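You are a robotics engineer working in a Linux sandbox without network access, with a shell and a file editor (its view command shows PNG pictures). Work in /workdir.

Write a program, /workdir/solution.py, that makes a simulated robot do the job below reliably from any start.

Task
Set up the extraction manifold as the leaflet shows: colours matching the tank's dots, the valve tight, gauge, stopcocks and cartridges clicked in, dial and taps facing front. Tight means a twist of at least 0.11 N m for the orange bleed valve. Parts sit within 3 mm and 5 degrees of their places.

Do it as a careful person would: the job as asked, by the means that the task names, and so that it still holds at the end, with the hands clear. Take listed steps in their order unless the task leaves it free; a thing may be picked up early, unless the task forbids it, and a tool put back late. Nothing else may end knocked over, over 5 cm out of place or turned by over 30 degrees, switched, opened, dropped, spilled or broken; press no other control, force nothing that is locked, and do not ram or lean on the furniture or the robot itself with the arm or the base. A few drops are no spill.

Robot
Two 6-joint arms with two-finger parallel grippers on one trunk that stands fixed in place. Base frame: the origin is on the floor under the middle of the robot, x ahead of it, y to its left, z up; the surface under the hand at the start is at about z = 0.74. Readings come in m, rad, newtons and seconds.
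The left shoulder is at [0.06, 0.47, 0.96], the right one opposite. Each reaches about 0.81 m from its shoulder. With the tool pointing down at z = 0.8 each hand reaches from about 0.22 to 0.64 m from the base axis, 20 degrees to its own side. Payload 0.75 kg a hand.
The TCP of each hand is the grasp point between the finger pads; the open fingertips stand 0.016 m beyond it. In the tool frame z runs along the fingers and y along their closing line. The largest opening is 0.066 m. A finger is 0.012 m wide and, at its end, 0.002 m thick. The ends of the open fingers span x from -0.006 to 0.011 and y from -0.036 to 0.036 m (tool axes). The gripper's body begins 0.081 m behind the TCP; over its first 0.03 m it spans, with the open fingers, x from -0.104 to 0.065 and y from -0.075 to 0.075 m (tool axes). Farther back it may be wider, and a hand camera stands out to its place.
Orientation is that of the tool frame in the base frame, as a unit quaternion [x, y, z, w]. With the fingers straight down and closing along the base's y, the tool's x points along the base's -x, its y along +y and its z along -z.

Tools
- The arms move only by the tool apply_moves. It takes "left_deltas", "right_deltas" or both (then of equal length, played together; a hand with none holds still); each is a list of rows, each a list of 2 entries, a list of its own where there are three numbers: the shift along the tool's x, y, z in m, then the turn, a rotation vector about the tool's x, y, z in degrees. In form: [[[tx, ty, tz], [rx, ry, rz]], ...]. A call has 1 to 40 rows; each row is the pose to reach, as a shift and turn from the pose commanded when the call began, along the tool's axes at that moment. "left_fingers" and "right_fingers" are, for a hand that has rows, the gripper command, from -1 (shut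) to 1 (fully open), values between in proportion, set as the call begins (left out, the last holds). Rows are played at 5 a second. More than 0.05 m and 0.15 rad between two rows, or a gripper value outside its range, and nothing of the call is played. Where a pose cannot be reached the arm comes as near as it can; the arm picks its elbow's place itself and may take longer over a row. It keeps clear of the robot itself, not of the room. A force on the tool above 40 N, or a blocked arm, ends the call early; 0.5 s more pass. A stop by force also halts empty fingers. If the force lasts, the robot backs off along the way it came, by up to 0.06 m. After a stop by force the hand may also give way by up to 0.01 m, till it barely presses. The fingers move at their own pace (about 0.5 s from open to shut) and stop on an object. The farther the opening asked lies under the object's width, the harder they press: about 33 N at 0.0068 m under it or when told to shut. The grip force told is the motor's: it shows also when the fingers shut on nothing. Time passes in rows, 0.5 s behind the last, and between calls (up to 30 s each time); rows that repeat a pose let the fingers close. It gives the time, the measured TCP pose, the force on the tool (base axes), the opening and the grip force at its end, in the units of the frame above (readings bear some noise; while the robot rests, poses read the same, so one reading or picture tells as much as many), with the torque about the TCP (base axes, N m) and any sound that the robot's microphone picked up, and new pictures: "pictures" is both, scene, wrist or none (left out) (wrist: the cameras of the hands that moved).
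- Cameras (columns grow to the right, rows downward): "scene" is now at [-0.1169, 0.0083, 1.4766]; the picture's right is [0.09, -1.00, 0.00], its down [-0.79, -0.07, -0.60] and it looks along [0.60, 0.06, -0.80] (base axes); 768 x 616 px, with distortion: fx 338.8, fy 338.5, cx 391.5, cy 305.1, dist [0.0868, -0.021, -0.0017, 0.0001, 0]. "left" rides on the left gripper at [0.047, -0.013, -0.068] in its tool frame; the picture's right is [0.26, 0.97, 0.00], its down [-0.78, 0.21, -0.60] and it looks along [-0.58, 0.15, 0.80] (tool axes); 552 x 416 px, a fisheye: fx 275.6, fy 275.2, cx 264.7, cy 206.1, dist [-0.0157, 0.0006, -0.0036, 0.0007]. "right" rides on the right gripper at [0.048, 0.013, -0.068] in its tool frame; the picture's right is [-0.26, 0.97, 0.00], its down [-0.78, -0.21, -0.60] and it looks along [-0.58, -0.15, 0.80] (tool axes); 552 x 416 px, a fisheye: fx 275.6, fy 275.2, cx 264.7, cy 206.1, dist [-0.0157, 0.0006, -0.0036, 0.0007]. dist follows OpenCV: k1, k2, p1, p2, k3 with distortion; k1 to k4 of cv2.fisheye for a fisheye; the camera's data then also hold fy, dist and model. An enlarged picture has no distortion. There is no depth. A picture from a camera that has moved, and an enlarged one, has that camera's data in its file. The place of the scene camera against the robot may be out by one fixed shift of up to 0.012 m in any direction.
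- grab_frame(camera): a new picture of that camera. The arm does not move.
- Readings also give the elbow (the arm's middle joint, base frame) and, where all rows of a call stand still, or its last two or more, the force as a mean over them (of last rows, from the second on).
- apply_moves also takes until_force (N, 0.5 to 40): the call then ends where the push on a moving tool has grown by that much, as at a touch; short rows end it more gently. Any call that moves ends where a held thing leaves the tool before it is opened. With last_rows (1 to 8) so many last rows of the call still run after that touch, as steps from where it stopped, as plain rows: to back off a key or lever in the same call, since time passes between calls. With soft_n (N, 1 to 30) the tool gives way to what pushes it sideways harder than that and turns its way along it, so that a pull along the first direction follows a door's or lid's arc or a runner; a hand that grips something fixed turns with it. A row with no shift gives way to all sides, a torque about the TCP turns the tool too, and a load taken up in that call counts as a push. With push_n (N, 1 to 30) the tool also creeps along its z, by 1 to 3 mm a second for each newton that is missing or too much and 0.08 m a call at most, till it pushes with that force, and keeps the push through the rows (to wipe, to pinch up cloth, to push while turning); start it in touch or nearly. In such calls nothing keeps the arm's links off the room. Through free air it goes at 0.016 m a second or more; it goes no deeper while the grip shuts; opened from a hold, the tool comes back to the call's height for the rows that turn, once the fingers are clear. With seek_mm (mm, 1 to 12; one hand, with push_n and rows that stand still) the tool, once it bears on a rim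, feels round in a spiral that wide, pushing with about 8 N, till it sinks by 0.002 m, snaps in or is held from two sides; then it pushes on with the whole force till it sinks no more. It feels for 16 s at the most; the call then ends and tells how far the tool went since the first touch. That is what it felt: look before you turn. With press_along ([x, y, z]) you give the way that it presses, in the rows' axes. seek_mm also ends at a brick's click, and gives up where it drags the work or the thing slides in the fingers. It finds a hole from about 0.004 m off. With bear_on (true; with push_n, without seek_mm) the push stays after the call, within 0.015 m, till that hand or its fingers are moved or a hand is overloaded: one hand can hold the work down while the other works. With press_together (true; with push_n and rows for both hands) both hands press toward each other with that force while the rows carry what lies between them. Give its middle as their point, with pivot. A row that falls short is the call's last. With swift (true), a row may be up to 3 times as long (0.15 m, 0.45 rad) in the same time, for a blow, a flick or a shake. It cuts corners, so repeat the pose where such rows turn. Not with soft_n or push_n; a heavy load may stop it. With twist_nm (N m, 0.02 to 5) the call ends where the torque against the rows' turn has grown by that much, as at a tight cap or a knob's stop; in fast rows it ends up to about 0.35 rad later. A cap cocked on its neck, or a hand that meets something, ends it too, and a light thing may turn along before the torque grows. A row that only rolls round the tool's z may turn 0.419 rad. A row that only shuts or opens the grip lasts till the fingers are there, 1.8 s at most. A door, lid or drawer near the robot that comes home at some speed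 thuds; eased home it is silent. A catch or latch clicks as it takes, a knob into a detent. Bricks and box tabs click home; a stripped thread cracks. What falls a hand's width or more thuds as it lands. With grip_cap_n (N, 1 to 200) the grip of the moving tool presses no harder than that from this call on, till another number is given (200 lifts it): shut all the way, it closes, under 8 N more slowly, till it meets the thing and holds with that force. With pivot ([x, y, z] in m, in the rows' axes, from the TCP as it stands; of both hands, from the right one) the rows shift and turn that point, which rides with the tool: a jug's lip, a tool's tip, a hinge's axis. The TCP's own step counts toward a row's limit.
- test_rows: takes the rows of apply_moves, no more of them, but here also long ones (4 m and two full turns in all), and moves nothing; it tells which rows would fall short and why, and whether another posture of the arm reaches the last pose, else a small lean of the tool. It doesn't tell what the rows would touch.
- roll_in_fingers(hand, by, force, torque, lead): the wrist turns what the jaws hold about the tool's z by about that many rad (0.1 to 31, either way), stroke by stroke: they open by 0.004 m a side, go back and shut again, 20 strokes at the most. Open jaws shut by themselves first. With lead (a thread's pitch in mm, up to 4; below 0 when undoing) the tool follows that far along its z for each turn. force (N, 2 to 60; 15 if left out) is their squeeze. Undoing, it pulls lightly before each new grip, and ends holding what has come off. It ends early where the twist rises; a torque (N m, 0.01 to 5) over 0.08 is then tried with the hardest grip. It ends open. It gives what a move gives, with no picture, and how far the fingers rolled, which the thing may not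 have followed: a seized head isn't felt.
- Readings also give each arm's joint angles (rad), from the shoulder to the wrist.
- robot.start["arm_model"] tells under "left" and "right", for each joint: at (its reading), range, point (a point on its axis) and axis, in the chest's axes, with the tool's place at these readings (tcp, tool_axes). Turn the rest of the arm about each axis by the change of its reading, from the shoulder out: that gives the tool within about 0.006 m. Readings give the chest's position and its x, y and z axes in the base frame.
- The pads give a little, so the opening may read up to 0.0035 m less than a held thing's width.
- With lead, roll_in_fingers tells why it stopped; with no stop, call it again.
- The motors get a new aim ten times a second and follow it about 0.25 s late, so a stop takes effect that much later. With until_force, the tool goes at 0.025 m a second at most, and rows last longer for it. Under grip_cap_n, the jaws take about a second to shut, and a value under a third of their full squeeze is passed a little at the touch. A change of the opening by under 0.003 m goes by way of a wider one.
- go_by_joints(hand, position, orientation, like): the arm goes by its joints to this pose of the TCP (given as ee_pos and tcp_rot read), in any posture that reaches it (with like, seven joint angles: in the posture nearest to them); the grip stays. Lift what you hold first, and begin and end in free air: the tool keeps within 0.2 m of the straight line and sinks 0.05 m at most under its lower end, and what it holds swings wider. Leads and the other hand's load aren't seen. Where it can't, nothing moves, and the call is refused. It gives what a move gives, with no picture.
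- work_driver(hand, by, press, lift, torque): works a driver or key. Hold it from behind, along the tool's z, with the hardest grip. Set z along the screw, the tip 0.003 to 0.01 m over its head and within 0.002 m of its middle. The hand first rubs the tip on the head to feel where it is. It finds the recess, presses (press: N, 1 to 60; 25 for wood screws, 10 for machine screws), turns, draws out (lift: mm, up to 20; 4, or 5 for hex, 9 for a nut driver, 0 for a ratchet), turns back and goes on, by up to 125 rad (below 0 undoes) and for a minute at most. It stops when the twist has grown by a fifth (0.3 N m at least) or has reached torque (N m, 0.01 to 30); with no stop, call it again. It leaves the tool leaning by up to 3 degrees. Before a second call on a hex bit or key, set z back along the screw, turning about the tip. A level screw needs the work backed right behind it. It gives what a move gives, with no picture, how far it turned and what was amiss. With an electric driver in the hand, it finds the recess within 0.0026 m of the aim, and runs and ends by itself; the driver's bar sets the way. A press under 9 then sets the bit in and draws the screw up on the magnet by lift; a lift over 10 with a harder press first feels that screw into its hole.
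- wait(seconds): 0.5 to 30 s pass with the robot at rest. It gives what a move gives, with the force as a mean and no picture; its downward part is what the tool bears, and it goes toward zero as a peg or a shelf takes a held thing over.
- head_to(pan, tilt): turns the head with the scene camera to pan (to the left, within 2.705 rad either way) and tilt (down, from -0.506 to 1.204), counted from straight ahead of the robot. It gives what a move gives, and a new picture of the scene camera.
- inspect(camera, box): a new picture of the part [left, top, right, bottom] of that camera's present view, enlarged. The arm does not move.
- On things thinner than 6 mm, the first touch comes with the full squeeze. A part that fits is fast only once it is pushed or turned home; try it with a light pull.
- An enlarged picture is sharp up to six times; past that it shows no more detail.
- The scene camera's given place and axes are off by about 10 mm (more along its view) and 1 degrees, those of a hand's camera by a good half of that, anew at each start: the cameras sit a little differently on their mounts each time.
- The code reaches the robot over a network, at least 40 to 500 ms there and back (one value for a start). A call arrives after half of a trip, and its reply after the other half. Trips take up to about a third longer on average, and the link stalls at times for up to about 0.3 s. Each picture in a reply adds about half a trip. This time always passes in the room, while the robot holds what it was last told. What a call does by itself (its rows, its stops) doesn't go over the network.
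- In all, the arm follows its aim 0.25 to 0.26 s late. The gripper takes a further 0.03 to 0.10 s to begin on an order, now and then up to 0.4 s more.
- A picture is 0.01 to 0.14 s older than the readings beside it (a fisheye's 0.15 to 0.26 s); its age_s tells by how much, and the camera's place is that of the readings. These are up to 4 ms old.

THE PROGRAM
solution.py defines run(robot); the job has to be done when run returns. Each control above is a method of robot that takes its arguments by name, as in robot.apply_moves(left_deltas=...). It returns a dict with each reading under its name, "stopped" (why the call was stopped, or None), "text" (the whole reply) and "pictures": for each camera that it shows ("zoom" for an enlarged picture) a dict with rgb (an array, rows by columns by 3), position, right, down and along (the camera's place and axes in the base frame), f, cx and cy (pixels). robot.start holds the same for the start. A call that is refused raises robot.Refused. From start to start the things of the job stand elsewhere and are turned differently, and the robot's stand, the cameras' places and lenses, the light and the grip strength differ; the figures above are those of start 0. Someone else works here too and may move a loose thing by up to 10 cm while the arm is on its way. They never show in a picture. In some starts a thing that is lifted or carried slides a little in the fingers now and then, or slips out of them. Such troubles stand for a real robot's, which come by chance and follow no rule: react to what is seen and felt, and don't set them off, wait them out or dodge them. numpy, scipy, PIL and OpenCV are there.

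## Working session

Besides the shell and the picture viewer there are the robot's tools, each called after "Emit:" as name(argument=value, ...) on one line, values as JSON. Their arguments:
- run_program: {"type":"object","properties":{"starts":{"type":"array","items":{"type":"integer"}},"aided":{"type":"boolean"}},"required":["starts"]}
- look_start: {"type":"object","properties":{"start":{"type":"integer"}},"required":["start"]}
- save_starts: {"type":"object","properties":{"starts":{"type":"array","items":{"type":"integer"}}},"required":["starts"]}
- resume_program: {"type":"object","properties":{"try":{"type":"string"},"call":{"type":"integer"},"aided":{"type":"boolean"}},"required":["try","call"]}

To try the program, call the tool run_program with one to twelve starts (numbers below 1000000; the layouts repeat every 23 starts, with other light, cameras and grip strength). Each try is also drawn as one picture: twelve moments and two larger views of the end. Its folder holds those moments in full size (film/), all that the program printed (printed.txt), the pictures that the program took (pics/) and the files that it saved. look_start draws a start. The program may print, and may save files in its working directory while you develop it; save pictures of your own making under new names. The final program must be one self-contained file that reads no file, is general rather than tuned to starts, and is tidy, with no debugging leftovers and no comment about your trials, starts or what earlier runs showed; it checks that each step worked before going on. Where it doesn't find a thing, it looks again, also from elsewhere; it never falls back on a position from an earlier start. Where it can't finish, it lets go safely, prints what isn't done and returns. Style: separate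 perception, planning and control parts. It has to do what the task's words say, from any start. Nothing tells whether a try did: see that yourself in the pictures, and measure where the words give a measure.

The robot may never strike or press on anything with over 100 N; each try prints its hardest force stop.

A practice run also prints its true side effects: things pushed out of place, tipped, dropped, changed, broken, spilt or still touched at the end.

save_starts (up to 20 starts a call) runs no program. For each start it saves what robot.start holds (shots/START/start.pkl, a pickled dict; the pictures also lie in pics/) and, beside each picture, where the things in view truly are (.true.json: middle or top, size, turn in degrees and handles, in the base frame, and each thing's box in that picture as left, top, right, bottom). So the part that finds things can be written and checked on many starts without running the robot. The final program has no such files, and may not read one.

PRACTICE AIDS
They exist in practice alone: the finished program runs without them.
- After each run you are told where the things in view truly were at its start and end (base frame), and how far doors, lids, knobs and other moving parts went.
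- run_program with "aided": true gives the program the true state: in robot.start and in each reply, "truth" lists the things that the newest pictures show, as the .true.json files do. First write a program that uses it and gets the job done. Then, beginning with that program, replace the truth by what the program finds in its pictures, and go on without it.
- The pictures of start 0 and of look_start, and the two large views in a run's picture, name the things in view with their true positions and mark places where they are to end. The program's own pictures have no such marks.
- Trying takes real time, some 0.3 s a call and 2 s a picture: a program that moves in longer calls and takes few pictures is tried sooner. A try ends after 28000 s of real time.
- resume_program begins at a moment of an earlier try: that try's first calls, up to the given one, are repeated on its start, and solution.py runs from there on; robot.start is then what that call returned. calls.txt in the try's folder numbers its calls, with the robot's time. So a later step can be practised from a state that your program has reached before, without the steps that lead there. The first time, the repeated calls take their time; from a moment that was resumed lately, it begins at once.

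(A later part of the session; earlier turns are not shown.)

```bash
cd /workdir && cat dev/src/d_fit.py
```

```text
# ======================================================================================
# Perception: fitting shapes to pictures
# ======================================================================================


def ramp(value, low, high):
    return np.clip((value - low) / (high - low), 0, 1)


def paint_scores(rgb):
    """How much each pixel (0 to 1) looks like each paint; the paint is the last index."""
    hsv = cv2.cvtColor(np.ascontiguousarray(rgb, np.float32), cv2.COLOR_RGB2HSV)
    hue, sat, val = hsv[..., 0], hsv[..., 1], hsv[..., 2]

    def hue_near(middle, sure, possible):
        return ramp(np.abs((hue - middle + 180) % 360 - 180), possible, sure)

    lit = ramp(val, 0.10, 0.18)
    out = np.empty(hue.shape + (15,), np.float32)
    out[..., UNKNOWN] = out[..., HOLE] = out[..., GLASS] = 1
    out[..., RED] = hue_near(356, 11, 19) * ramp(sat, 0.3, 0.5) * lit
    out[..., ORANGE] = hue_near(21, 8, 15) * ramp(sat, 0.35, 0.55) * lit
    out[..., YELLOW] = hue_near(46, 9, 16) * ramp(sat, 0.3, 0.5) * lit
    out[..., BRASS] = hue_near(42, 13, 22) * ramp(sat, 0.3, 0.5) * ramp(val, 0.06, 0.14)
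    out[..., GREEN] = hue_near(135, 20, 33) * ramp(sat, 0.25, 0.45) * lit
    out[..., BLUE] = hue_near(223, 10, 18) * ramp(sat, 0.48, 0.64) * lit
    out[..., WHITE] = ramp(sat, 0.32, 0.2) * ramp(val, 0.35, 0.6)
    out[..., BLACK] = out[..., ROBOT] = ramp(val, 0.42, 0.24) * ramp(sat * val, 0.14, 0.07)
    out[..., GREY] = ramp(sat, 0.32, 0.2) * ramp(val, 0.68, 0.55) * ramp(val, 0.08, 0.16)
    out[..., MINT] = hue_near(140, 40, 65) * ramp(sat, 0.02, 0.07) * ramp(sat, 0.4, 0.28) * ramp(val, 0.35, 0.5)
    out[..., TABLE] = hue_near(209, 14, 25) * ramp(sat, 0.12, 0.22) * ramp(sat, 0.68, 0.55)
    return out


def spread(shift, turn):
    """A pose's covariance from the deviations of its shift (mm) and its turn (degrees), each one number or three."""
    return np.diag(np.r_[np.broadcast_to(shift, 3) * MM, np.broadcast_to(turn, 3) * DEG] ** 2)


class Frame:
    """A pose that rides on a parent. A thing is a frame with a shape."""

    def __init__(self, local=None, parent=None, shape=None):
        self.state = np.eye(4) if local is None else local.copy()
        self.parent, self.shape = parent, shape

    @property
    def local(self):
        return self.state

    @property
    def world(self):
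        return self.local if self.parent is None else self.parent.world @ self.local

    def line(self):
        """This frame and all that it rides on."""
        return [self] + (self.parent.line() if self.parent else [])

    def rides_on(self, other):
        return other in self.line()

    def nudge(self, step):
        self.state = nudged(self.state, step)

    def gain(self):
        """The frame's shift and turn, in its own axes, for each number of a nudge."""
        return np.eye(6)


class Joints(Frame):
    """The tool's pose by an arm's joint readings. What is unsure here are the readings' offsets."""

    def __init__(self, chain, parent):
        super().__init__(parent=parent)
        self.chain, self.state, self.angles, self._known = chain, np.zeros(6), np.zeros(6), (None, None)

    @property
    def local(self):
        q = self.angles + self.state
        if not np.array_equal(q, self._known[0]):
            self._known = q, self.chain.forward(q)
        return self._known[1]

    def nudge(self, step):
        self.state = self.state + step

    def gain(self):
        return np.kron(np.eye(2), self.local[:3, :3].T) @ self.chain.jacobian(self.angles + self.state)


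class Belief:
    """How unsure the frames are, all together: one covariance with six rows for each."""

    def __init__(self):
        self.frames, self.cov = [], np.zeros((0, 0))

    def rows(self, frames):
        return np.concatenate([6 * self.frames.index(f) + np.arange(6) for f in frames])

    def doubt(self, frame, cov, keep=0.0):
        """Keep this share of what is known of the frame's error, and add a new one."""
        if frame not in self.frames:
            self.frames.append(frame)
            self.cov = np.pad(self.cov, (0, 6))
        rows = self.rows([frame])
        self.cov[rows] *= keep
        self.cov[:, rows] *= keep
        self.cov[np.ix_(rows, rows)] += cov

    def _sway(self, carrier, place):
        """How a place that rides on the carrier moves, in its own axes, with each of the unsure numbers."""
        out = np.zeros((6, len(self.cov)))
        for frame in carrier.line() if carrier else []:
            if frame in self.frames:
                D = inv(place) @ frame.world
                R = D[:3, :3]
                out[:, self.rows([frame])] = np.block([[R, skew(D[:3, 3]) @ R], [np.zeros((3, 3)), R]]) @ frame.gain()
        return out

    def between(self, frame, other, place):
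        """The covariance of a place on the frame as seen from the other frame."""
        sway = self._sway(frame, place) - self._sway(other, place)
        return sway @ self.cov @ sway.T

    def attach(self, frame, parent):
        """Let the frame ride on another parent from now on, without moving it."""
        place = frame.world
        change = np.eye(len(self.cov))
        change[self.rows([frame])] = self._sway(frame, place) - self._sway(parent, place)
        self.cov = change @ self.cov @ change.T
        frame.state, frame.parent = (inv(parent.world) @ place if parent else place), parent

    def learn(self, frames, step, cov):
        """These frames were nudged by the step and are now as sure as cov says; let the others follow."""
        rows = self.rows(frames)
        before = self.cov[np.ix_(rows, rows)]
        gain = np.linalg.solve(before, self.cov[rows]).T
        for frame, follow in zip(self.frames, (gain @ step).reshape(-1, 6)):
            if frame not in frames:
                frame.nudge(follow)
        self.cov = self.cov - gain @ (before - cov) @ gain.T
        self.cov = (self.cov + self.cov.T) / 2

    def observe(self, frame, other, place, wanted, noise):
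        """Learn that a place on the frame lies as wanted, seen from the other frame, within the noise."""
        sway = self._sway(frame, place) - self._sway(other, place)
        gain = self.cov @ sway.T @ np.linalg.inv(sway @ self.cov @ sway.T + noise)
        for each, step in zip(self.frames, (gain @ step_between(place, wanted)).reshape(-1, 6)):
            each.nudge(step)
        self.cov = self.cov - gain @ sway @ self.cov
        self.cov = (self.cov + self.cov.T) / 2


class View:
    """An enlarged picture (these have no distortion) and the frame of the camera that took it."""

    def __init__(self, picture, camera):
        self.image = picture['rgb'].astype(np.float32) / 255
        self.f, self.centre = picture['f'], np.array([picture['cx'], picture['cy']]) - 0.5
        self.size = np.array(self.image.shape[1::-1])
        self.camera = camera
        self._blurred, self._scores = {}, {}

    def project(self, points):
        p = apply(inv(self.camera.world), points)
        return self.centre + self.f * p[..., :2] / np.maximum(p[..., 2:], 1e-6)

    def rays(self, pixels):
        p = (np.asarray(pixels, float) - self.centre) / self.f
        return unit(np.concatenate([p, np.ones(p.shape[:-1] + (1,))], -1)) @ self.camera.world[:3, :3].T

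    def at_height(self, pixels, z):
        eye, rays = self.camera.world[:3, 3], self.rays(pixels)
        return eye + rays * (z - eye[2]) / rays[..., 2:]

    def holds(self, pixels, margin=0):
        return ((pixels >= margin) & (pixels <= self.size - 1 - margin)).all(-1)

    def colours(self, pixels, blur):
        blur = round(blur * 2) / 2
        if blur not in self._blurred:
            self._blurred[blur] = cv2.GaussianBlur(self.image, (0, 0), max(blur, 0.6))
        if pixels is None:
            return self._blurred[blur]
        return cv2.remap(self._blurred[blur], pixels.astype(np.float32), None, cv2.INTER_LINEAR,
                         borderMode=cv2.BORDER_REPLICATE)

    def paints_within(self, radius):
        """Coarse maps of where each paint is near, followed by maps of where something else is near."""
        cell = max(1, round(radius / 2))
        fine = max(1, min(cell, 2))
        if fine not in self._scores:
            self._scores[fine] = paint_scores(cv2.resize(self.colours(None, 0.6), None, fx=1 / fine, fy=1 / fine,
                                                         interpolation=cv2.INTER_AREA))
        scores = np.dstack([self._scores[fine], 1 - self._scores[fine]])
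        scores = cv2.dilate(scores, np.ones((math.ceil(cell / fine),) * 2, np.uint8))
        scores = cv2.resize(scores, None, fx=fine / cell, fy=fine / cell, interpolation=cv2.INTER_NEAREST_EXACT)
        scores = cv2.GaussianBlur(cv2.dilate(scores, np.ones((3, 3), np.uint8)), (3, 3), 0)
        return cell, np.pad(scores, ((1, 1), (1, 1), (0, 0)), constant_values=0.2)

    def cast(self, things, pixels):
        """Distance, paint and index of the thing that each pixel should show."""
        eye, rays = self.camera.world[:3, 3], self.rays(pixels)
        depth, paint, owner = np.full(len(rays), np.inf), np.full(len(rays), UNKNOWN), np.full(len(rays), -1)
        for k, thing in enumerate(things):
            T = inv(thing.world)
            own_eye, own_rays = apply(T, eye), rays @ T[:3, :3].T
            way = thing.shape.middle - own_eye
            near = np.flatnonzero(way @ way - np.maximum(own_rays @ way, 0) ** 2 < thing.shape.reach ** 2)
            if len(near):
                t, p = thing.shape.cast(own_eye, own_rays[near])
                front = t < depth[near]
                near = near[front]
                depth[near], paint[near], owner[near] = t[front], p[front], k
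        return depth, paint, owner


class Edges:
    """The edge points of some things that a view should show, with the paints at their two sides."""

    def __init__(self, view, targets, things, spacing=9):
        self.view, self.targets = view, targets
        C = view.camera.world
        eye = C[:3, 3]
        found = []
        for k, thing in enumerate(targets):
            T = thing.world
            own, along = thing.shape.outline(apply(inv(T), eye), spacing / view.f)
            found.append(np.column_stack([own, apply(T, own), along @ T[:3, :3].T, np.full(len(own), k)]))
        found = np.vstack(found)
        index = np.flatnonzero(((found[:, 3:6] - eye) @ C[:3, 2] > 0.02) & view.holds(view.project(found[:, 3:6]), 4))
        own, points, along, owner = np.hsplit(found[index], [3, 6, 9])
        pixels = view.project(points)
        normals = unit(view.project(points + along * 1e-5) - pixels)[:, ::-1] * [1, -1]
        distance = np.linalg.norm(points - eye, axis=1)
        gap = np.clip(0.35 * MM * view.f / distance, 1.5, 4)[:, None]
        depth, paint, _ = view.cast(things, np.vstack([pixels, pixels + gap * normals, pixels - gap * normals]))
        depth, paint = depth.reshape(3, -1), paint.reshape(3, -1)
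        clear = (depth[0] > distance - 0.4 * MM) & (depth[1:].min(0) > distance - 2 * MM - 6 * gap[:, 0] * distance / view.f)
        keep = clear & (paint[1] != paint[2]) & ~np.isin(paint[1:], VAGUE).all(0)
        self.index, self.own, self.owner = index[keep], own[keep], owner[keep, 0].astype(int)
        self.points, self.pixels, self.normals = points[keep], pixels[keep], normals[keep]
        self.paints, self.scale = paint[1:, keep], view.f / distance[keep]

    def __len__(self):
        return len(self.points)

    def search(self, reach):
        """Look along the normals, so many pixels far, for the three likeliest edges at each point."""
        step = max(0.7, reach / 14)
        side = max(2, round(2.1 / step))
        n = math.ceil(reach / step) + side
        line = self.pixels[:, None] + self.normals[:, None] * (np.arange(-n, n + 1) * step)[None, :, None]
        across = self.normals[:, None, ::-1] * [1.5, -1.5]
        rgb = sum(self.view.colours(line + s * across, 0.6 * step) for s in (-1, 0, 1)) / 3
        change = np.linalg.norm(rgb[:, 2:] - rgb[:, :-2], axis=2)
        level = rgb[:, 1:-1].max(2)
        scores, rows = paint_scores(rgb), np.arange(len(self))
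        first, second = scores[rows, :, self.paints[0]], scores[rows, :, self.paints[1]]
        vague = np.isin(self.paints, VAGUE)[..., None]
        first, second = np.where(vague[0], 1 - 0.8 * second, first), np.where(vague[1], 1 - 0.8 * first, second)
        before, here, after = (change[:, side - 1 + k:change.shape[1] - side + 1 + k] for k in (-1, 0, 1))
        worth = (ramp(here / (0.15 + level[:, side - 1:level.shape[1] - side + 1]), 0.02, 0.2)
                 * (0.03 + first[:, 2 * side:]) * (0.15 + second[:, :-2 * side])
                 * (here > before) * (here >= after) * self.view.holds(line[:, side:-side], 2))
        worth = worth * np.sqrt(here / (here.max(1, keepdims=True) + 1e-6))
        best = np.argsort(-worth, axis=1)[:, :3]
        before, here, after, self.worth = (np.take_along_axis(v, best, 1) for v in (before, here, after, worth))
        fine = np.clip(0.5 * (before - after) / np.minimum(before - 2 * here + after, -1e-9), -0.5, 0.5)
        self.offsets = (best - (n - side) + fine) * step

    def likeness(self, places, radius):
        """For each set of places of the points: how many find their two paints within the radius."""
        cell, maps = self.view.paints_within(radius)
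        vague = np.isin(self.paints, VAGUE)
        wanted = np.where(vague, self.paints[::-1] + 15, self.paints)
        found = 1
        for side, sign in enumerate((1, -1)):
            at = ((places + sign * 0.8 * radius * self.normals + 0.5) / cell + 1).astype(np.int32)
            found = found * maps[np.clip(at[..., 1], 0, maps.shape[0] - 1), np.clip(at[..., 0], 0, maps.shape[1] - 1), wanted[side]]
        return found.sum(-1)

    def slopes(self, frames, way=None):
        """How far each point moves along its normal (or another way in the picture) for a step of each frame."""
        C = self.view.camera.world
        p = apply(inv(C), self.points)
        way = self.normals if way is None else np.broadcast_to(way, self.normals.shape)
        pull = np.column_stack([way, -(way * p[:, :2]).sum(1) / p[:, 2]])
        pull = (pull * self.view.f / p[:, 2:]) @ C[:3, :3].T
        columns = []
        for frame in frames:
            T = frame.world
            sign = np.array([t.rides_on(frame) for t in self.targets], float)[self.owner] - self.view.camera.rides_on(frame)
            own = pull @ T[:3, :3]
            columns.append(sign[:, None] * np.hstack([own, np.cross(apply(inv(T), self.points), own)]) @ frame.gain())
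        return np.hstack(columns)


class Fit:
    """Moves the unsure frames until the shapes' edges lie on the edges in the pictures. Ends with keep or undo.

    A sighting is a view and the things to trace in it; any of the things given besides may hide them.
    """

    ALIKE = 5.0

    def __init__(self, belief, sightings, things):
        self.belief, self.sightings, self.things = belief, sightings, things
        carriers = {f for view, targets in sightings for end in [view.camera] + targets for f in end.line()}
        self.frames = [f for f in belief.frames if f in carriers]
        self.before = [f.state for f in self.frames]
        rows = belief.rows(self.frames)
        self.cov = belief.cov[np.ix_(rows, rows)]
        self.prior = self.info = np.linalg.inv(self.cov)
        self.step, self.edges = np.zeros(len(rows)), []

    def _trace(self, spacing):
        return [e for e in (Edges(view, targets, self.things, spacing) for view, targets in self.sightings) if len(e) > 3]

    def _nudge(self, step):
        self.step = self.step + step
        for frame, own in zip(self.frames, step.reshape(-1, 6)):
            frame.nudge(own)

    def hunt(self, tries=1000):
        """A rough search through all that the belief allows, for when the edges may be far off."""
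        edges = self._trace(14)
        if not edges:
            return self
        root = np.linalg.cholesky(self.cov)
        slopes = [np.stack([e.slopes(self.frames, way) for way in np.eye(2)], 1) @ root for e in edges]
        flat = np.concatenate(slopes).reshape(-1, len(root))
        sizes, ways = np.linalg.eigh(flat.T @ flat / len(flat))
        ways = ways[:, sizes > min(0.25, 0.5 * sizes[-1])]
        slopes = [s @ ways for s in slopes]
        ranges = [math.sqrt(np.median((s ** 2).sum((1, 2)))) for s in slopes]
        rng, best, width = np.random.default_rng(0), np.zeros((1, ways.shape[1])), 1.0
        while width * max(ranges) > 5:
            draws = best[rng.integers(len(best), size=tries)] + width * rng.normal(size=(tries, best.shape[1]))
            draws = np.vstack([best, draws])
            score = -0.0015 * len(flat) * (draws ** 2).sum(1)
            for e, s, r in zip(edges, slopes, ranges):
                places = e.pixels + (draws @ s.reshape(-1, best.shape[1]).T).reshape(len(draws), -1, 2)
                score = score + e.likeness(places, max(3.0, 0.3 * width * r))
            best = draws[np.argsort(-score)[:12]]
            width, tries = width * 0.55, 400
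        self._nudge(root @ ways @ best[0])
        return self

    def run(self, reaches=(14, 9, 5, 4)):
        """One round for each reach: how many pixels an edge may lie from where it is expected."""
        for reach in reaches:
            self.edges = self._trace(9)
            if self.edges:
                self._round(reach)
        return self

    def _round(self, reach):
        for e in self.edges:
            e.search(reach)
        J = np.vstack([e.slopes(self.frames) for e in self.edges])
        offsets, worth, scale = (np.concatenate([getattr(e, n) for e in self.edges]) for n in ('offsets', 'worth', 'scale'))
        noise = np.hypot(max(0.45, reach / 20), 0.1 * MM * scale)
        step = np.zeros(len(self.step))
        for share in (0.6, 0.4, 0.25, 0.15, 0.1, 0.05, 0, 0):
            width = np.hypot(share * reach, 1.5 * noise)
            near = worth * np.exp(-0.5 * ((offsets - (J @ step)[:, None]) / width[:, None]) ** 2)
            total = near.sum(1)
            weight = total / (total + 0.12) / (self.ALIKE * (noise ** 2 + (0.2 * share * reach) ** 2))
            aim = (near * offsets).sum(1) / (total + 1e-12)
            self.info = self.prior + J.T @ (J * weight[:, None])
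            step = np.linalg.solve(self.info, J.T @ (weight * aim) - self.prior @ self.step)
        self._nudge(step)
        for e, t in zip(self.edges, np.split(total, np.cumsum([len(e) for e in self.edges])[:-1])):
            e.matched = t > 0.12

    def support(self, thing, view=None):
        """The share of the thing's expected edge points that were found, and how many were expected."""
        found = [e.matched[e.owner == e.targets.index(thing)] for e in self.edges
                 if view in (None, e.view) and thing in e.targets]
        found = np.concatenate(found) if found else np.zeros(0)
        return float(found.sum() / max(len(found), 1)), len(found)

    def surprise(self):
        """By how many deviations the frames had to move."""
        return math.sqrt(self.step @ self.prior @ self.step)

    def keep(self):
        self.belief.learn(self.frames, self.step, np.linalg.inv(self.info))

    def undo(self):
        for frame, state in zip(self.frames, self.before):
            frame.state = state
```

```bash
cd /workdir && cat dev/src/e1_arm.py dev/src/e2_eyes.py dev/src/f_world.py dev/src/g_plan.py
```

```text
# ======================================================================================
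# Perception: what is where
# ======================================================================================

SIDES = {'left': 1, 'right': -1}


def camera_pose(picture):
    axes = np.column_stack([picture['right'], picture['down'], picture['along']])
    return pose(picture['position'], Rotation.from_matrix(axes).as_matrix())


def tool_pose(reply, side):
    return pose(reply[f'{side}_ee_pos'], Rotation.from_quat(reply[f'{side}_tcp_rot']).as_matrix())


class Arm:
    """Where an arm truly is: its readings, their offsets, and a slack that changes as it moves."""

    SLACK = spread(0.8, 0.22)
    JITTER = spread(0.1, 0.04)

    def __init__(self, side, start, belief):
        self.side, self.belief = side, belief
        self.chain = Chain(start['arm_model'][side], np.array(start['chest position']))
        self.base = Frame()
        self.joints = Joints(self.chain, self.base)
        self.tool = Frame(parent=self.joints, shape=palm_shape(SIDES[side]))
        self.camera = Frame(inv(tool_pose(start, side)) @ camera_pose(start['pictures'][side]), self.tool)
        self.fingers = [Frame(parent=self.tool, shape=finger_shape(k)) for k in (-1, 1)]
        self.limbs = [Frame(parent=self.base, shape=limb_shape(300)) for _ in range(2)]
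        self.body = self.fingers + [self.tool] + self.limbs
        belief.doubt(self.base, spread(3, 0.1))
        belief.doubt(self.joints, np.diag(np.array([1.0, 1.0, 1.3, 2.2, 2.2, 2.2]) * DEG) ** 2)
        belief.doubt(self.tool, self.SLACK)
        belief.doubt(self.camera, spread((3.5, 3.5, 6), 0.6))
        self.width = WIDEST
        self.read(start)

    @property
    def angles(self):
        return self.joints.angles

    def read(self, reply):
        q = np.array(reply[f'{self.side}_joint angles'])[Chain.USED]
        reading = tool_pose(reply, self.side)
        for _ in range(2):
            T = self.chain.forward(q)
            weights = np.r_[[1 / (0.1 * MM)] * 3, [1 / (0.04 * DEG)] * 3]
            miss = np.r_[reading[:3, 3] - T[:3, 3], rotvec(reading[:3, :3] @ T[:3, :3].T)] * weights
            J = self.chain.jacobian(q) * weights[:, None]
            q = q + np.linalg.solve(J.T @ J + np.eye(6) / (0.1 * DEG) ** 2, J.T @ miss)
        travel = norm((q - self.angles) * [1, 1, 1, 0.5, 0.7, 0.3])
        if travel > 3e-4:
            keep = math.exp(-travel / 0.8)
            self.tool.state = nudged(np.eye(4), keep * step_between(np.eye(4), self.tool.state))
            self.belief.doubt(self.tool, (1 - keep ** 2) * self.SLACK + self.JITTER, keep)
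        self.joints.angles, self.width = q, reply[f'{self.side}_gripper_width']
        for k, finger in zip((-1, 1), self.fingers):
            finger.state = pose((0, k * self.width / 2, 0))
        points = self.chain.links(q + self.joints.state)[0]
        for limb, a, b in zip(self.limbs, points[1:], points[2:]):
            limb.state = pose(a, frame_along(b - a))

    def angles_for(self, T):
        """The joint readings at which the tool truly has this pose (or each of a stack of poses)."""
        return self.chain.inverse(inv(self.base.world) @ T @ inv(self.tool.local)) - self.joints.state

    def pose_at(self, q):
        return self.base.world @ self.chain.forward(q + self.joints.state) @ self.tool.local


class Eyes:
    """Takes enlarged pictures of places."""

    def __init__(self, link, cameras):
        self.link, self.cameras = link, cameras
        self.lenses = dict(link.robot.start['pictures'])

    def pixels(self, name, points):
        """Where points lie in a camera's whole picture."""
        lens, p = self.lenses[name], apply(inv(self.cameras[name].world), points)
        off = np.maximum(np.hypot(p[:, 0], p[:, 1]), 1e-9)
        angle, k = np.arctan2(off, p[:, 2]), lens['dist']
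        if lens['model'] == 'fisheye':
            out = angle * (1 + k[0] * angle ** 2 + k[1] * angle ** 4)
        else:
            out = np.tan(np.minimum(angle, 1.05))
            out = out * (1 + k[0] * out ** 2 + k[1] * out ** 4)
        return [lens['cx'], lens['cy']] + lens['f'] * p[:, :2] * (out / off)[:, None]

    def zoom(self, name, points, margin=8 * MM):
        """A view that holds the points, or None where they are not in the camera's picture."""
        camera, lens = self.cameras[name], self.lenses[name]
        size = np.array(lens['rgb'].shape[1::-1])
        pixels = self.pixels(name, points)
        pad = lens['f'] * margin / np.linalg.norm(points - camera.world[:3, 3], axis=1).min()
        low, high = np.maximum(pixels.min(0) - pad, 0), np.minimum(pixels.max(0) + pad, size)
        if (high - low < 4).any():
            return None
        half = np.maximum((high - low) / 2, size.min() / 12)
        middle = np.clip((low + high) / 2, half, size - half)
        box = [int(v) for v in np.r_[middle - half, middle + half]]
        return View(self.link.call('inspect', camera=name, box=box)['pictures']['zoom'], camera)


class Thing(Frame):
    def __init__(self, name, shape, found=False):
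        super().__init__(shape=shape)
        self.name, self.found = name, found

    def points(self):
        return apply(self.world, self.shape.hull)


class Part(Thing):
    def __init__(self, kind, colour=None):
        super().__init__(f'{COLOURS[colour]} {kind.name}' if colour else kind.name, kind.shape(colour))
        self.kind, self.colour, self.seated = kind, colour, False


class World:
    """All that is believed of the room, and the looks that improve it."""

    def __init__(self, link):
        start = link.robot.start
        self.belief = Belief()
        self.arms = {side: Arm(side, start, self.belief) for side in SIDES}
        link.arms = list(self.arms.values())
        self.camera = Frame()
        self.eyes = Eyes(link, {'scene': self.camera, **{side: arm.camera for side, arm in self.arms.items()}})
        top = TABLE_TOP / MM
        self.table = Thing('table', slab_shape((0, 1100), (-900, 900), (top - 40, top), TABLE), True)
        self.stand = Thing('stand', slab_shape((-300, 185), (-700, 700), (700, 840), ROBOT), True)
        self.back = Thing('leaflet and tub', slab_shape((205, 400), (-480, 330), (0, 300), GLASS))
        self.table_front = None
        self.tank, self.tray, self.mat = Thing('tank', tank_shape()), Thing('tray', tray_shape()), Thing('mat', mat_shape())
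        self.back.parent = self.tank
        self.parts = {}
        for kind in make_kinds().values():
            for colour in COLOURS if kind.name in ('tube', 'stopcock', 'cartridge') else [None]:
                self.parts[kind.name, colour] = Part(kind, colour)

    def things(self, besides=None):
        fixed = [self.table, self.stand, self.back, self.tank, self.tray, self.mat]
        return [thing for thing in fixed + list(self.parts.values()) if thing.found and thing is not besides]

    def scenery(self):
        return self.things() + [piece for arm in self.arms.values() for piece in arm.body]

    def put(self, thing, place, cov):
        """Forget what was known of the thing's pose, and believe this."""
        thing.state, thing.parent, thing.found = place.copy(), None, True
        self.belief.doubt(thing, cov)

    def carrier(self, part):
        """What a part sits on in the end, and its pose there."""
        y = SEATS.get(part.colour, 0)
        carrier, y, z = {
            'valve': (self.tank, PORT_Y, PORT_TOP - 11),
            'gauge': (self.tank, -PORT_Y, PORT_TOP - 11),
            'rack': (self.tank, 0, TANK_FLOOR),
            'tube': (self.parts['rack', None], y, 3),
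            'lid': (self.tank, 0, RIM - LID_SKIRT),
            'stopcock': (self.parts['lid', None], y, LID_PORT - 7),
            'cartridge': (self.parts.get(('stopcock', part.colour)), 0, STOPCOCK_TOP - 9)}[part.kind.name]
        return carrier, pose((0, y * MM, z * MM))

    def seat(self, part):
        carrier, local = self.carrier(part)
        return carrier.world @ local

    def study(self, targets, cameras, aim=None, margin=10 * MM):
        """Take pictures of the aim and fit the targets to them. The fit is still to be kept or undone."""
        aim = np.vstack([thing.points() for thing in targets]) if aim is None else aim
        views = {name: self.eyes.zoom(name, aim, margin) for name in cameras}
        sightings = [(view, targets + (self.arms[name].fingers if name in self.arms else []))
                     for name, view in views.items() if view]
        return Fit(self.belief, sightings, self.scenery()).hunt().run()

    def study_fingers(self, side):
        """Learn how the hand's camera sits from where it sees the fingers."""
        arm = self.arms[side]
        aim = np.vstack([apply(finger.world, finger.shape.corners[0]) for finger in arm.fingers])
        view = self.eyes.zoom(side, aim, 12 * MM)
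        fit = Fit(self.belief, [(view, arm.fingers)], arm.fingers).hunt(3000).run((20, 14, 9, 5, 4))
        good = min(fit.support(finger)[0] for finger in arm.fingers) > 0.6
        fit.keep() if good else fit.undo()
        return fit


# ======================================================================================
# Planning
# ======================================================================================


class Obstacles:
    """Things as they stand at one moment."""

    NEAR = 20 * MM

    def __init__(self, things):
        self.things = []
        for thing in things:
            corners = apply(thing.world, thing.shape.hull)
            self.things.append((thing.shape, inv(thing.world), corners.min(0) - self.NEAR, corners.max(0) + self.NEAR))

    def gaps(self, points):
        """How far each point is from the nearest thing, counted up to NEAR."""
        flat = points.reshape(-1, 3)
        gaps, least, most = np.full(len(flat), self.NEAR), flat.min(0), flat.max(0)
        for shape, back, low, high in self.things:
            if (least < high).all() and (most > low).all():
                near = np.flatnonzero(((flat > low) & (flat < high)).all(1))
                if len(near):
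                    gaps[near] = np.minimum(gaps[near], shape.distance(apply(back, flat[near])))
        return gaps.reshape(points.shape[:-1])


class Probes:
    """Points all over a hand, and how much room each should have."""

    def __init__(self, arm):
        fingers = []
        for finger in arm.fingers:
            fine, coarse = finger.shape.skin(4 * MM), finger.shape.skin(12 * MM)
            fingers.append(np.vstack([fine[fine[:, 2] > -22 * MM], coarse[coarse[:, 2] <= -22 * MM]]))
        palm = arm.tool.shape.skin(18 * MM)
        self.shut = np.vstack(fingers + [palm])
        self.sides = np.repeat([-1, 1, 0], [len(points) for points in fingers + [palm]])
        self.margins = np.minimum(0.5 * MM + 0.055 * (FINGERTIP[2] - self.shut[:, 2]), 9 * MM)
        self.corners = np.vstack([self.shut[self.shut[:, 2] > 15 * MM][::4], arm.tool.shape.hull])

    def at(self, opening):
        return self.shut + np.outer(self.sides, EY * opening / 2)


@dataclasses.dataclass
class Access:
    """How wide the fingers open at a part, and where the hand comes from or goes to."""
    opening: float
    back: np.ndarray
    cost: float


@dataclasses.dataclass
class Leg:
    """One hand takes a part to its seat, or sets it down on the way there."""
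    side: str
    grasp: np.ndarray
    width: float
    taking: Access
    target: np.ndarray
    final: bool


class Planner:
    """Finds grasps, places to change the grasp or the hand, and ways there."""

    BACK, LIFT = 35 * MM, 40 * MM
    ROOM = 0.05
    DETOUR = 2.5

    def __init__(self, world):
        self.world = world
        self.probes = {side: Probes(arm) for side, arm in world.arms.items()}

    def effort(self, side, tools, rises):
        """The cost of each tool pose for an arm, by its posture there and above; infinite where it is out of reach."""
        arm = self.world.arms[side]
        above = tools.copy()
        above[:, 2, 3] += rises
        q = arm.angles_for(tools)
        room = np.minimum(arm.chain.room(q), arm.chain.room(arm.angles_for(above)))
        lowest = (tools[:, 2, :3] @ self.probes[side].corners.T).min(1) + tools[:, 2, 3]
        lean = np.arccos(np.clip(-tools[:, 2, 2], -1, 1))
        cost = 0.7 * lean ** 2 + 1.5 * ramp(room, 0.35, 0) ** 2 + 0.25 * q[:, 3] ** 2 + 0.04 * q[:, 5] ** 2
        return np.where((room > self.ROOM) & (lowest > TABLE_TOP), cost, np.inf)

    def access(self, side, tool, width, obstacles, own):
        """The best way for open fingers to come to a tool pose or leave it, or None. Own is the part between them."""
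        arm, probes, best = self.world.arms[side], self.probes[side], None
        ways = [-tool[:3, 2], unit(EZ - tool[:3, 2]), EZ]
        for gap, narrow in ((7 * MM, 0), (4 * MM, 0.25), (2.5 * MM, 0.6)):
            if best and best.cost <= narrow:
                break
            points = apply(tool, probes.at(width + 2 * gap))
            there = (obstacles.gaps(points) - probes.margins).min()
            for k, way in enumerate(ways if there > 0 else []):
                if arm.chain.room(arm.angles_for(shifted(tool, way * self.BACK))) < self.ROOM:
                    continue
                swept = points + np.linspace(0.15, 1, 5)[:, None, None] * way * self.BACK
                spare = min(there, (obstacles.gaps(swept) - probes.margins).min())
                cost = narrow + 0.05 * k + float(ramp(spare, 4 * MM, 0)) ** 2
                if spare > 0 and (not best or cost < best.cost) and own.gaps(swept).min() > 1.5 * MM:
                    best = Access(width + 2 * gap, way * self.BACK, cost)
                    if spare == there:
                        break
        return best

    def stations(self, part, attitudes):
        """Poses in which the part can be set down on the free table, with a cost for each."""
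        world = self.world
        obstacles = Obstacles([t for t in world.things(part) if t is not world.table])
        tank = world.tank.world[:3, 3]
        spots = np.array([(x, y, TABLE_TOP) for x in np.arange(world.table_front + 55 * MM, tank[0] - 0.1, 0.03)
                          for y in np.arange(-0.2, 0.21, 0.04)])
        found = []
        if part.kind.bulky:
            if world.mat.found:
                spots = np.vstack([spots, world.mat.world[:3, 3]])
            skin = part.shape.skin(15 * MM)
            skin = skin[skin[:, 2] < 20 * MM] + EZ * 9 * MM
            for yaw in Kind.HEADINGS * DEG:
                turned = skin @ rot_z(yaw).T
                free = obstacles.gaps(spots[:, None] + turned).min(1) > 8 * MM
                found += [(pose(spot, rot_z(yaw)), 0.0) for spot in spots[free]]
            return found
        ring = np.array([(r * math.cos(a), r * math.sin(a), 5 * MM) for r in (0, 0.02, 0.045) for a in np.arange(8) * math.pi / 4])
        spots = spots[obstacles.gaps(spots[:, None] + ring).min(1) > 15 * MM]
        for spot in sorted(spots, key=lambda p: math.hypot(p[0] - 0.38, p[1]))[:1]:
            for k, attitude in enumerate(attitudes):
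                for yaw in Kind.HEADINGS * DEG:
                    R = rot_z(yaw) @ attitude
                    place = spot - (R @ part.shape.middle) * [1, 1, 0] - EZ * (part.shape.hull @ R[2]).min()
                    found.append((pose(place, R), 0.5 * (k > 0)))
        return found

    def leg(self, part):
        """The first leg of the cheapest way of the part to its seat, or None."""
        kind = part.kind
        lying = [R for R in kind.rests if 0.9 > R[2, 2] > -0.9]
        stages = [lambda: [], lambda: self.stations(part, kind.rests[:1])]
        if lying:
            stages.append(lambda: self.stations(part, kind.rests[:1] + lying))
        best = None
        for legs, stations in enumerate(stages, 1):
            if best is None or best[0] > (legs - 1) * self.DETOUR + 1.5:
                best = self._search(part, stations()) or best

    def _search(self, part, stations):
        """Places and grasps form a graph. Room for the hand is only checked where the cheapest way needs it."""
        kind, sides, seat = part.kind, list(self.world.arms), self.world.seat(part)
        seats = [seat @ pose(rotation=rot_z(yaw)) for yaw in kind.yaws]
        places = np.array([part.world] + seats + [place for place, _ in stations])
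        goal = np.repeat([False, True, False], [1, len(seats), len(stations)])
        toll = np.r_[np.inf, np.zeros(len(seats)), [self.DETOUR + cost for _, cost in stations]]
        tools = (places[:, None] @ kind.grasps).reshape(-1, 4, 4)
        keys = np.round(tools[:, :3].reshape(-1, 12) @ np.sqrt(np.arange(2, 14)), 7)
        _, first, index = np.unique(keys, return_index=True, return_inverse=True)
        rises = np.where(goal, kind.rise, self.LIFT)[first // len(kind.grasps)]
        costs = np.concatenate([self.effort(side, tools[first], rises) for side in sides])
        index = np.hstack([index.reshape(len(places), -1) + k * len(first) for k in range(len(sides))])
        blind = 3 * np.maximum(0.25 - kind.leans, 0)
        extra = np.tile(kind.costs / 2 + np.outer(goal, blind), len(sides))
        useful = np.isfinite(costs[index]).sum(0) > 1
        columns, index, extra = np.flatnonzero(useful), index[:, useful], extra[:, useful]
        obstacles, checked = Obstacles(self.world.things(part)), {}
        while useful.any():
            table = costs[index] + extra
            left, steps = np.where(goal, 0, np.inf), []
            for _ in range(4 if stations else 1):
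                onward = table + (left + toll)[:, None]
                steps.append(onward.argmin(0))
                total = table + onward.min(0)
                steps.append(total.argmin(1))
                left = np.where(goal, 0, total.min(1))
            if not np.isfinite(left[0]):
                return None
            way, place = [], 0
            while not goal[place]:
                column = steps.pop()[place]
                way += [(place, column), (steps[-1][column], column)]
                place = steps.pop()[column]
            new = [(place, column) for place, column in way if index[place, column] not in checked]
            for place, column in new:
                side, g = divmod(columns[column], len(kind.grasps))
                own = Obstacles([Frame(places[place], shape=part.shape)])
                access = self.access(sides[side], places[place] @ kind.grasps[g], kind.widths[g], obstacles, own)
                checked[index[place, column]] = access
                costs[index[place, column]] += access.cost if access else np.inf
            if not new:
                target, column = way[1]
                side, g = divmod(columns[column], len(kind.grasps))
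                return left[0], Leg(sides[side], kind.grasps[g], kind.widths[g], checked[index[0, column]],
                                    places[target], bool(goal[target]))
        return None

    def way(self, side, goal, load=None):
        """Joint angles that lead to the goal over all that is between: the arm is raised at both ends as needed."""
        arm, probes = self.world.arms[side], self.probes[side]
        other = next(a for a in self.world.arms.values() if a is not arm)
        obstacles = Obstacles(self.world.things(load) + other.body)
        points, margins = probes.at(arm.width)[::2], probes.margins[::2]
        if load:
            skin = apply(load.local, load.shape.skin((14 if load.kind.bulky else 7) * MM))
            points, margins = np.vstack([points, skin]), np.r_[margins, np.full(len(skin), 2 * MM)]
        ends = [(obstacles.gaps(apply(arm.pose_at(q), points)) - margins).min() for q in (arm.angles, goal)]
        raised, best = np.array([0, -1, 0, 0, 0, 0]), None
        for up, down in sorted(itertools.product((0, 0.08, 0.17, 0.28, 0.42), repeat=2), key=sum):
            path = [arm.angles + up * raised] * (up > 0) + [goal + down * raised] * (down > 0) + [goal]
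            if (arm.chain.room(np.array(path)) < 0).any():
                continue
            poses = []
            for a, b in zip([arm.angles] + path, path):
                count = math.ceil(norm((b - a) * [0.6, 0.6, 0.4, 0.25, 0.25, 0.12]) / 0.015) + 1
                poses += [arm.pose_at(q) for q in np.linspace(a, b, count + 1)[1:]]
            poses = np.array(poses)
            spare = (obstacles.gaps(points @ poses[:, :3, :3].transpose(0, 2, 1) + poses[:, None, :3, 3]) - margins).min(1)
            wanted = np.full(len(poses), 9 * MM)
            for end, T in zip(ends, (arm.tool.world, poses[-1])):
                wanted = np.minimum(wanted, end - 2 * MM + 0.08 * np.linalg.norm(poses[:, :3, 3] - T[:3, 3], axis=1))
            short = (wanted - spare).max()
            if short <= 0:
                return path
            if best is None or short < best[0]:
                best = short, path, spare.min()
        return best[1] if best and best[2] > min(0, *ends) - 2 * MM else None
```

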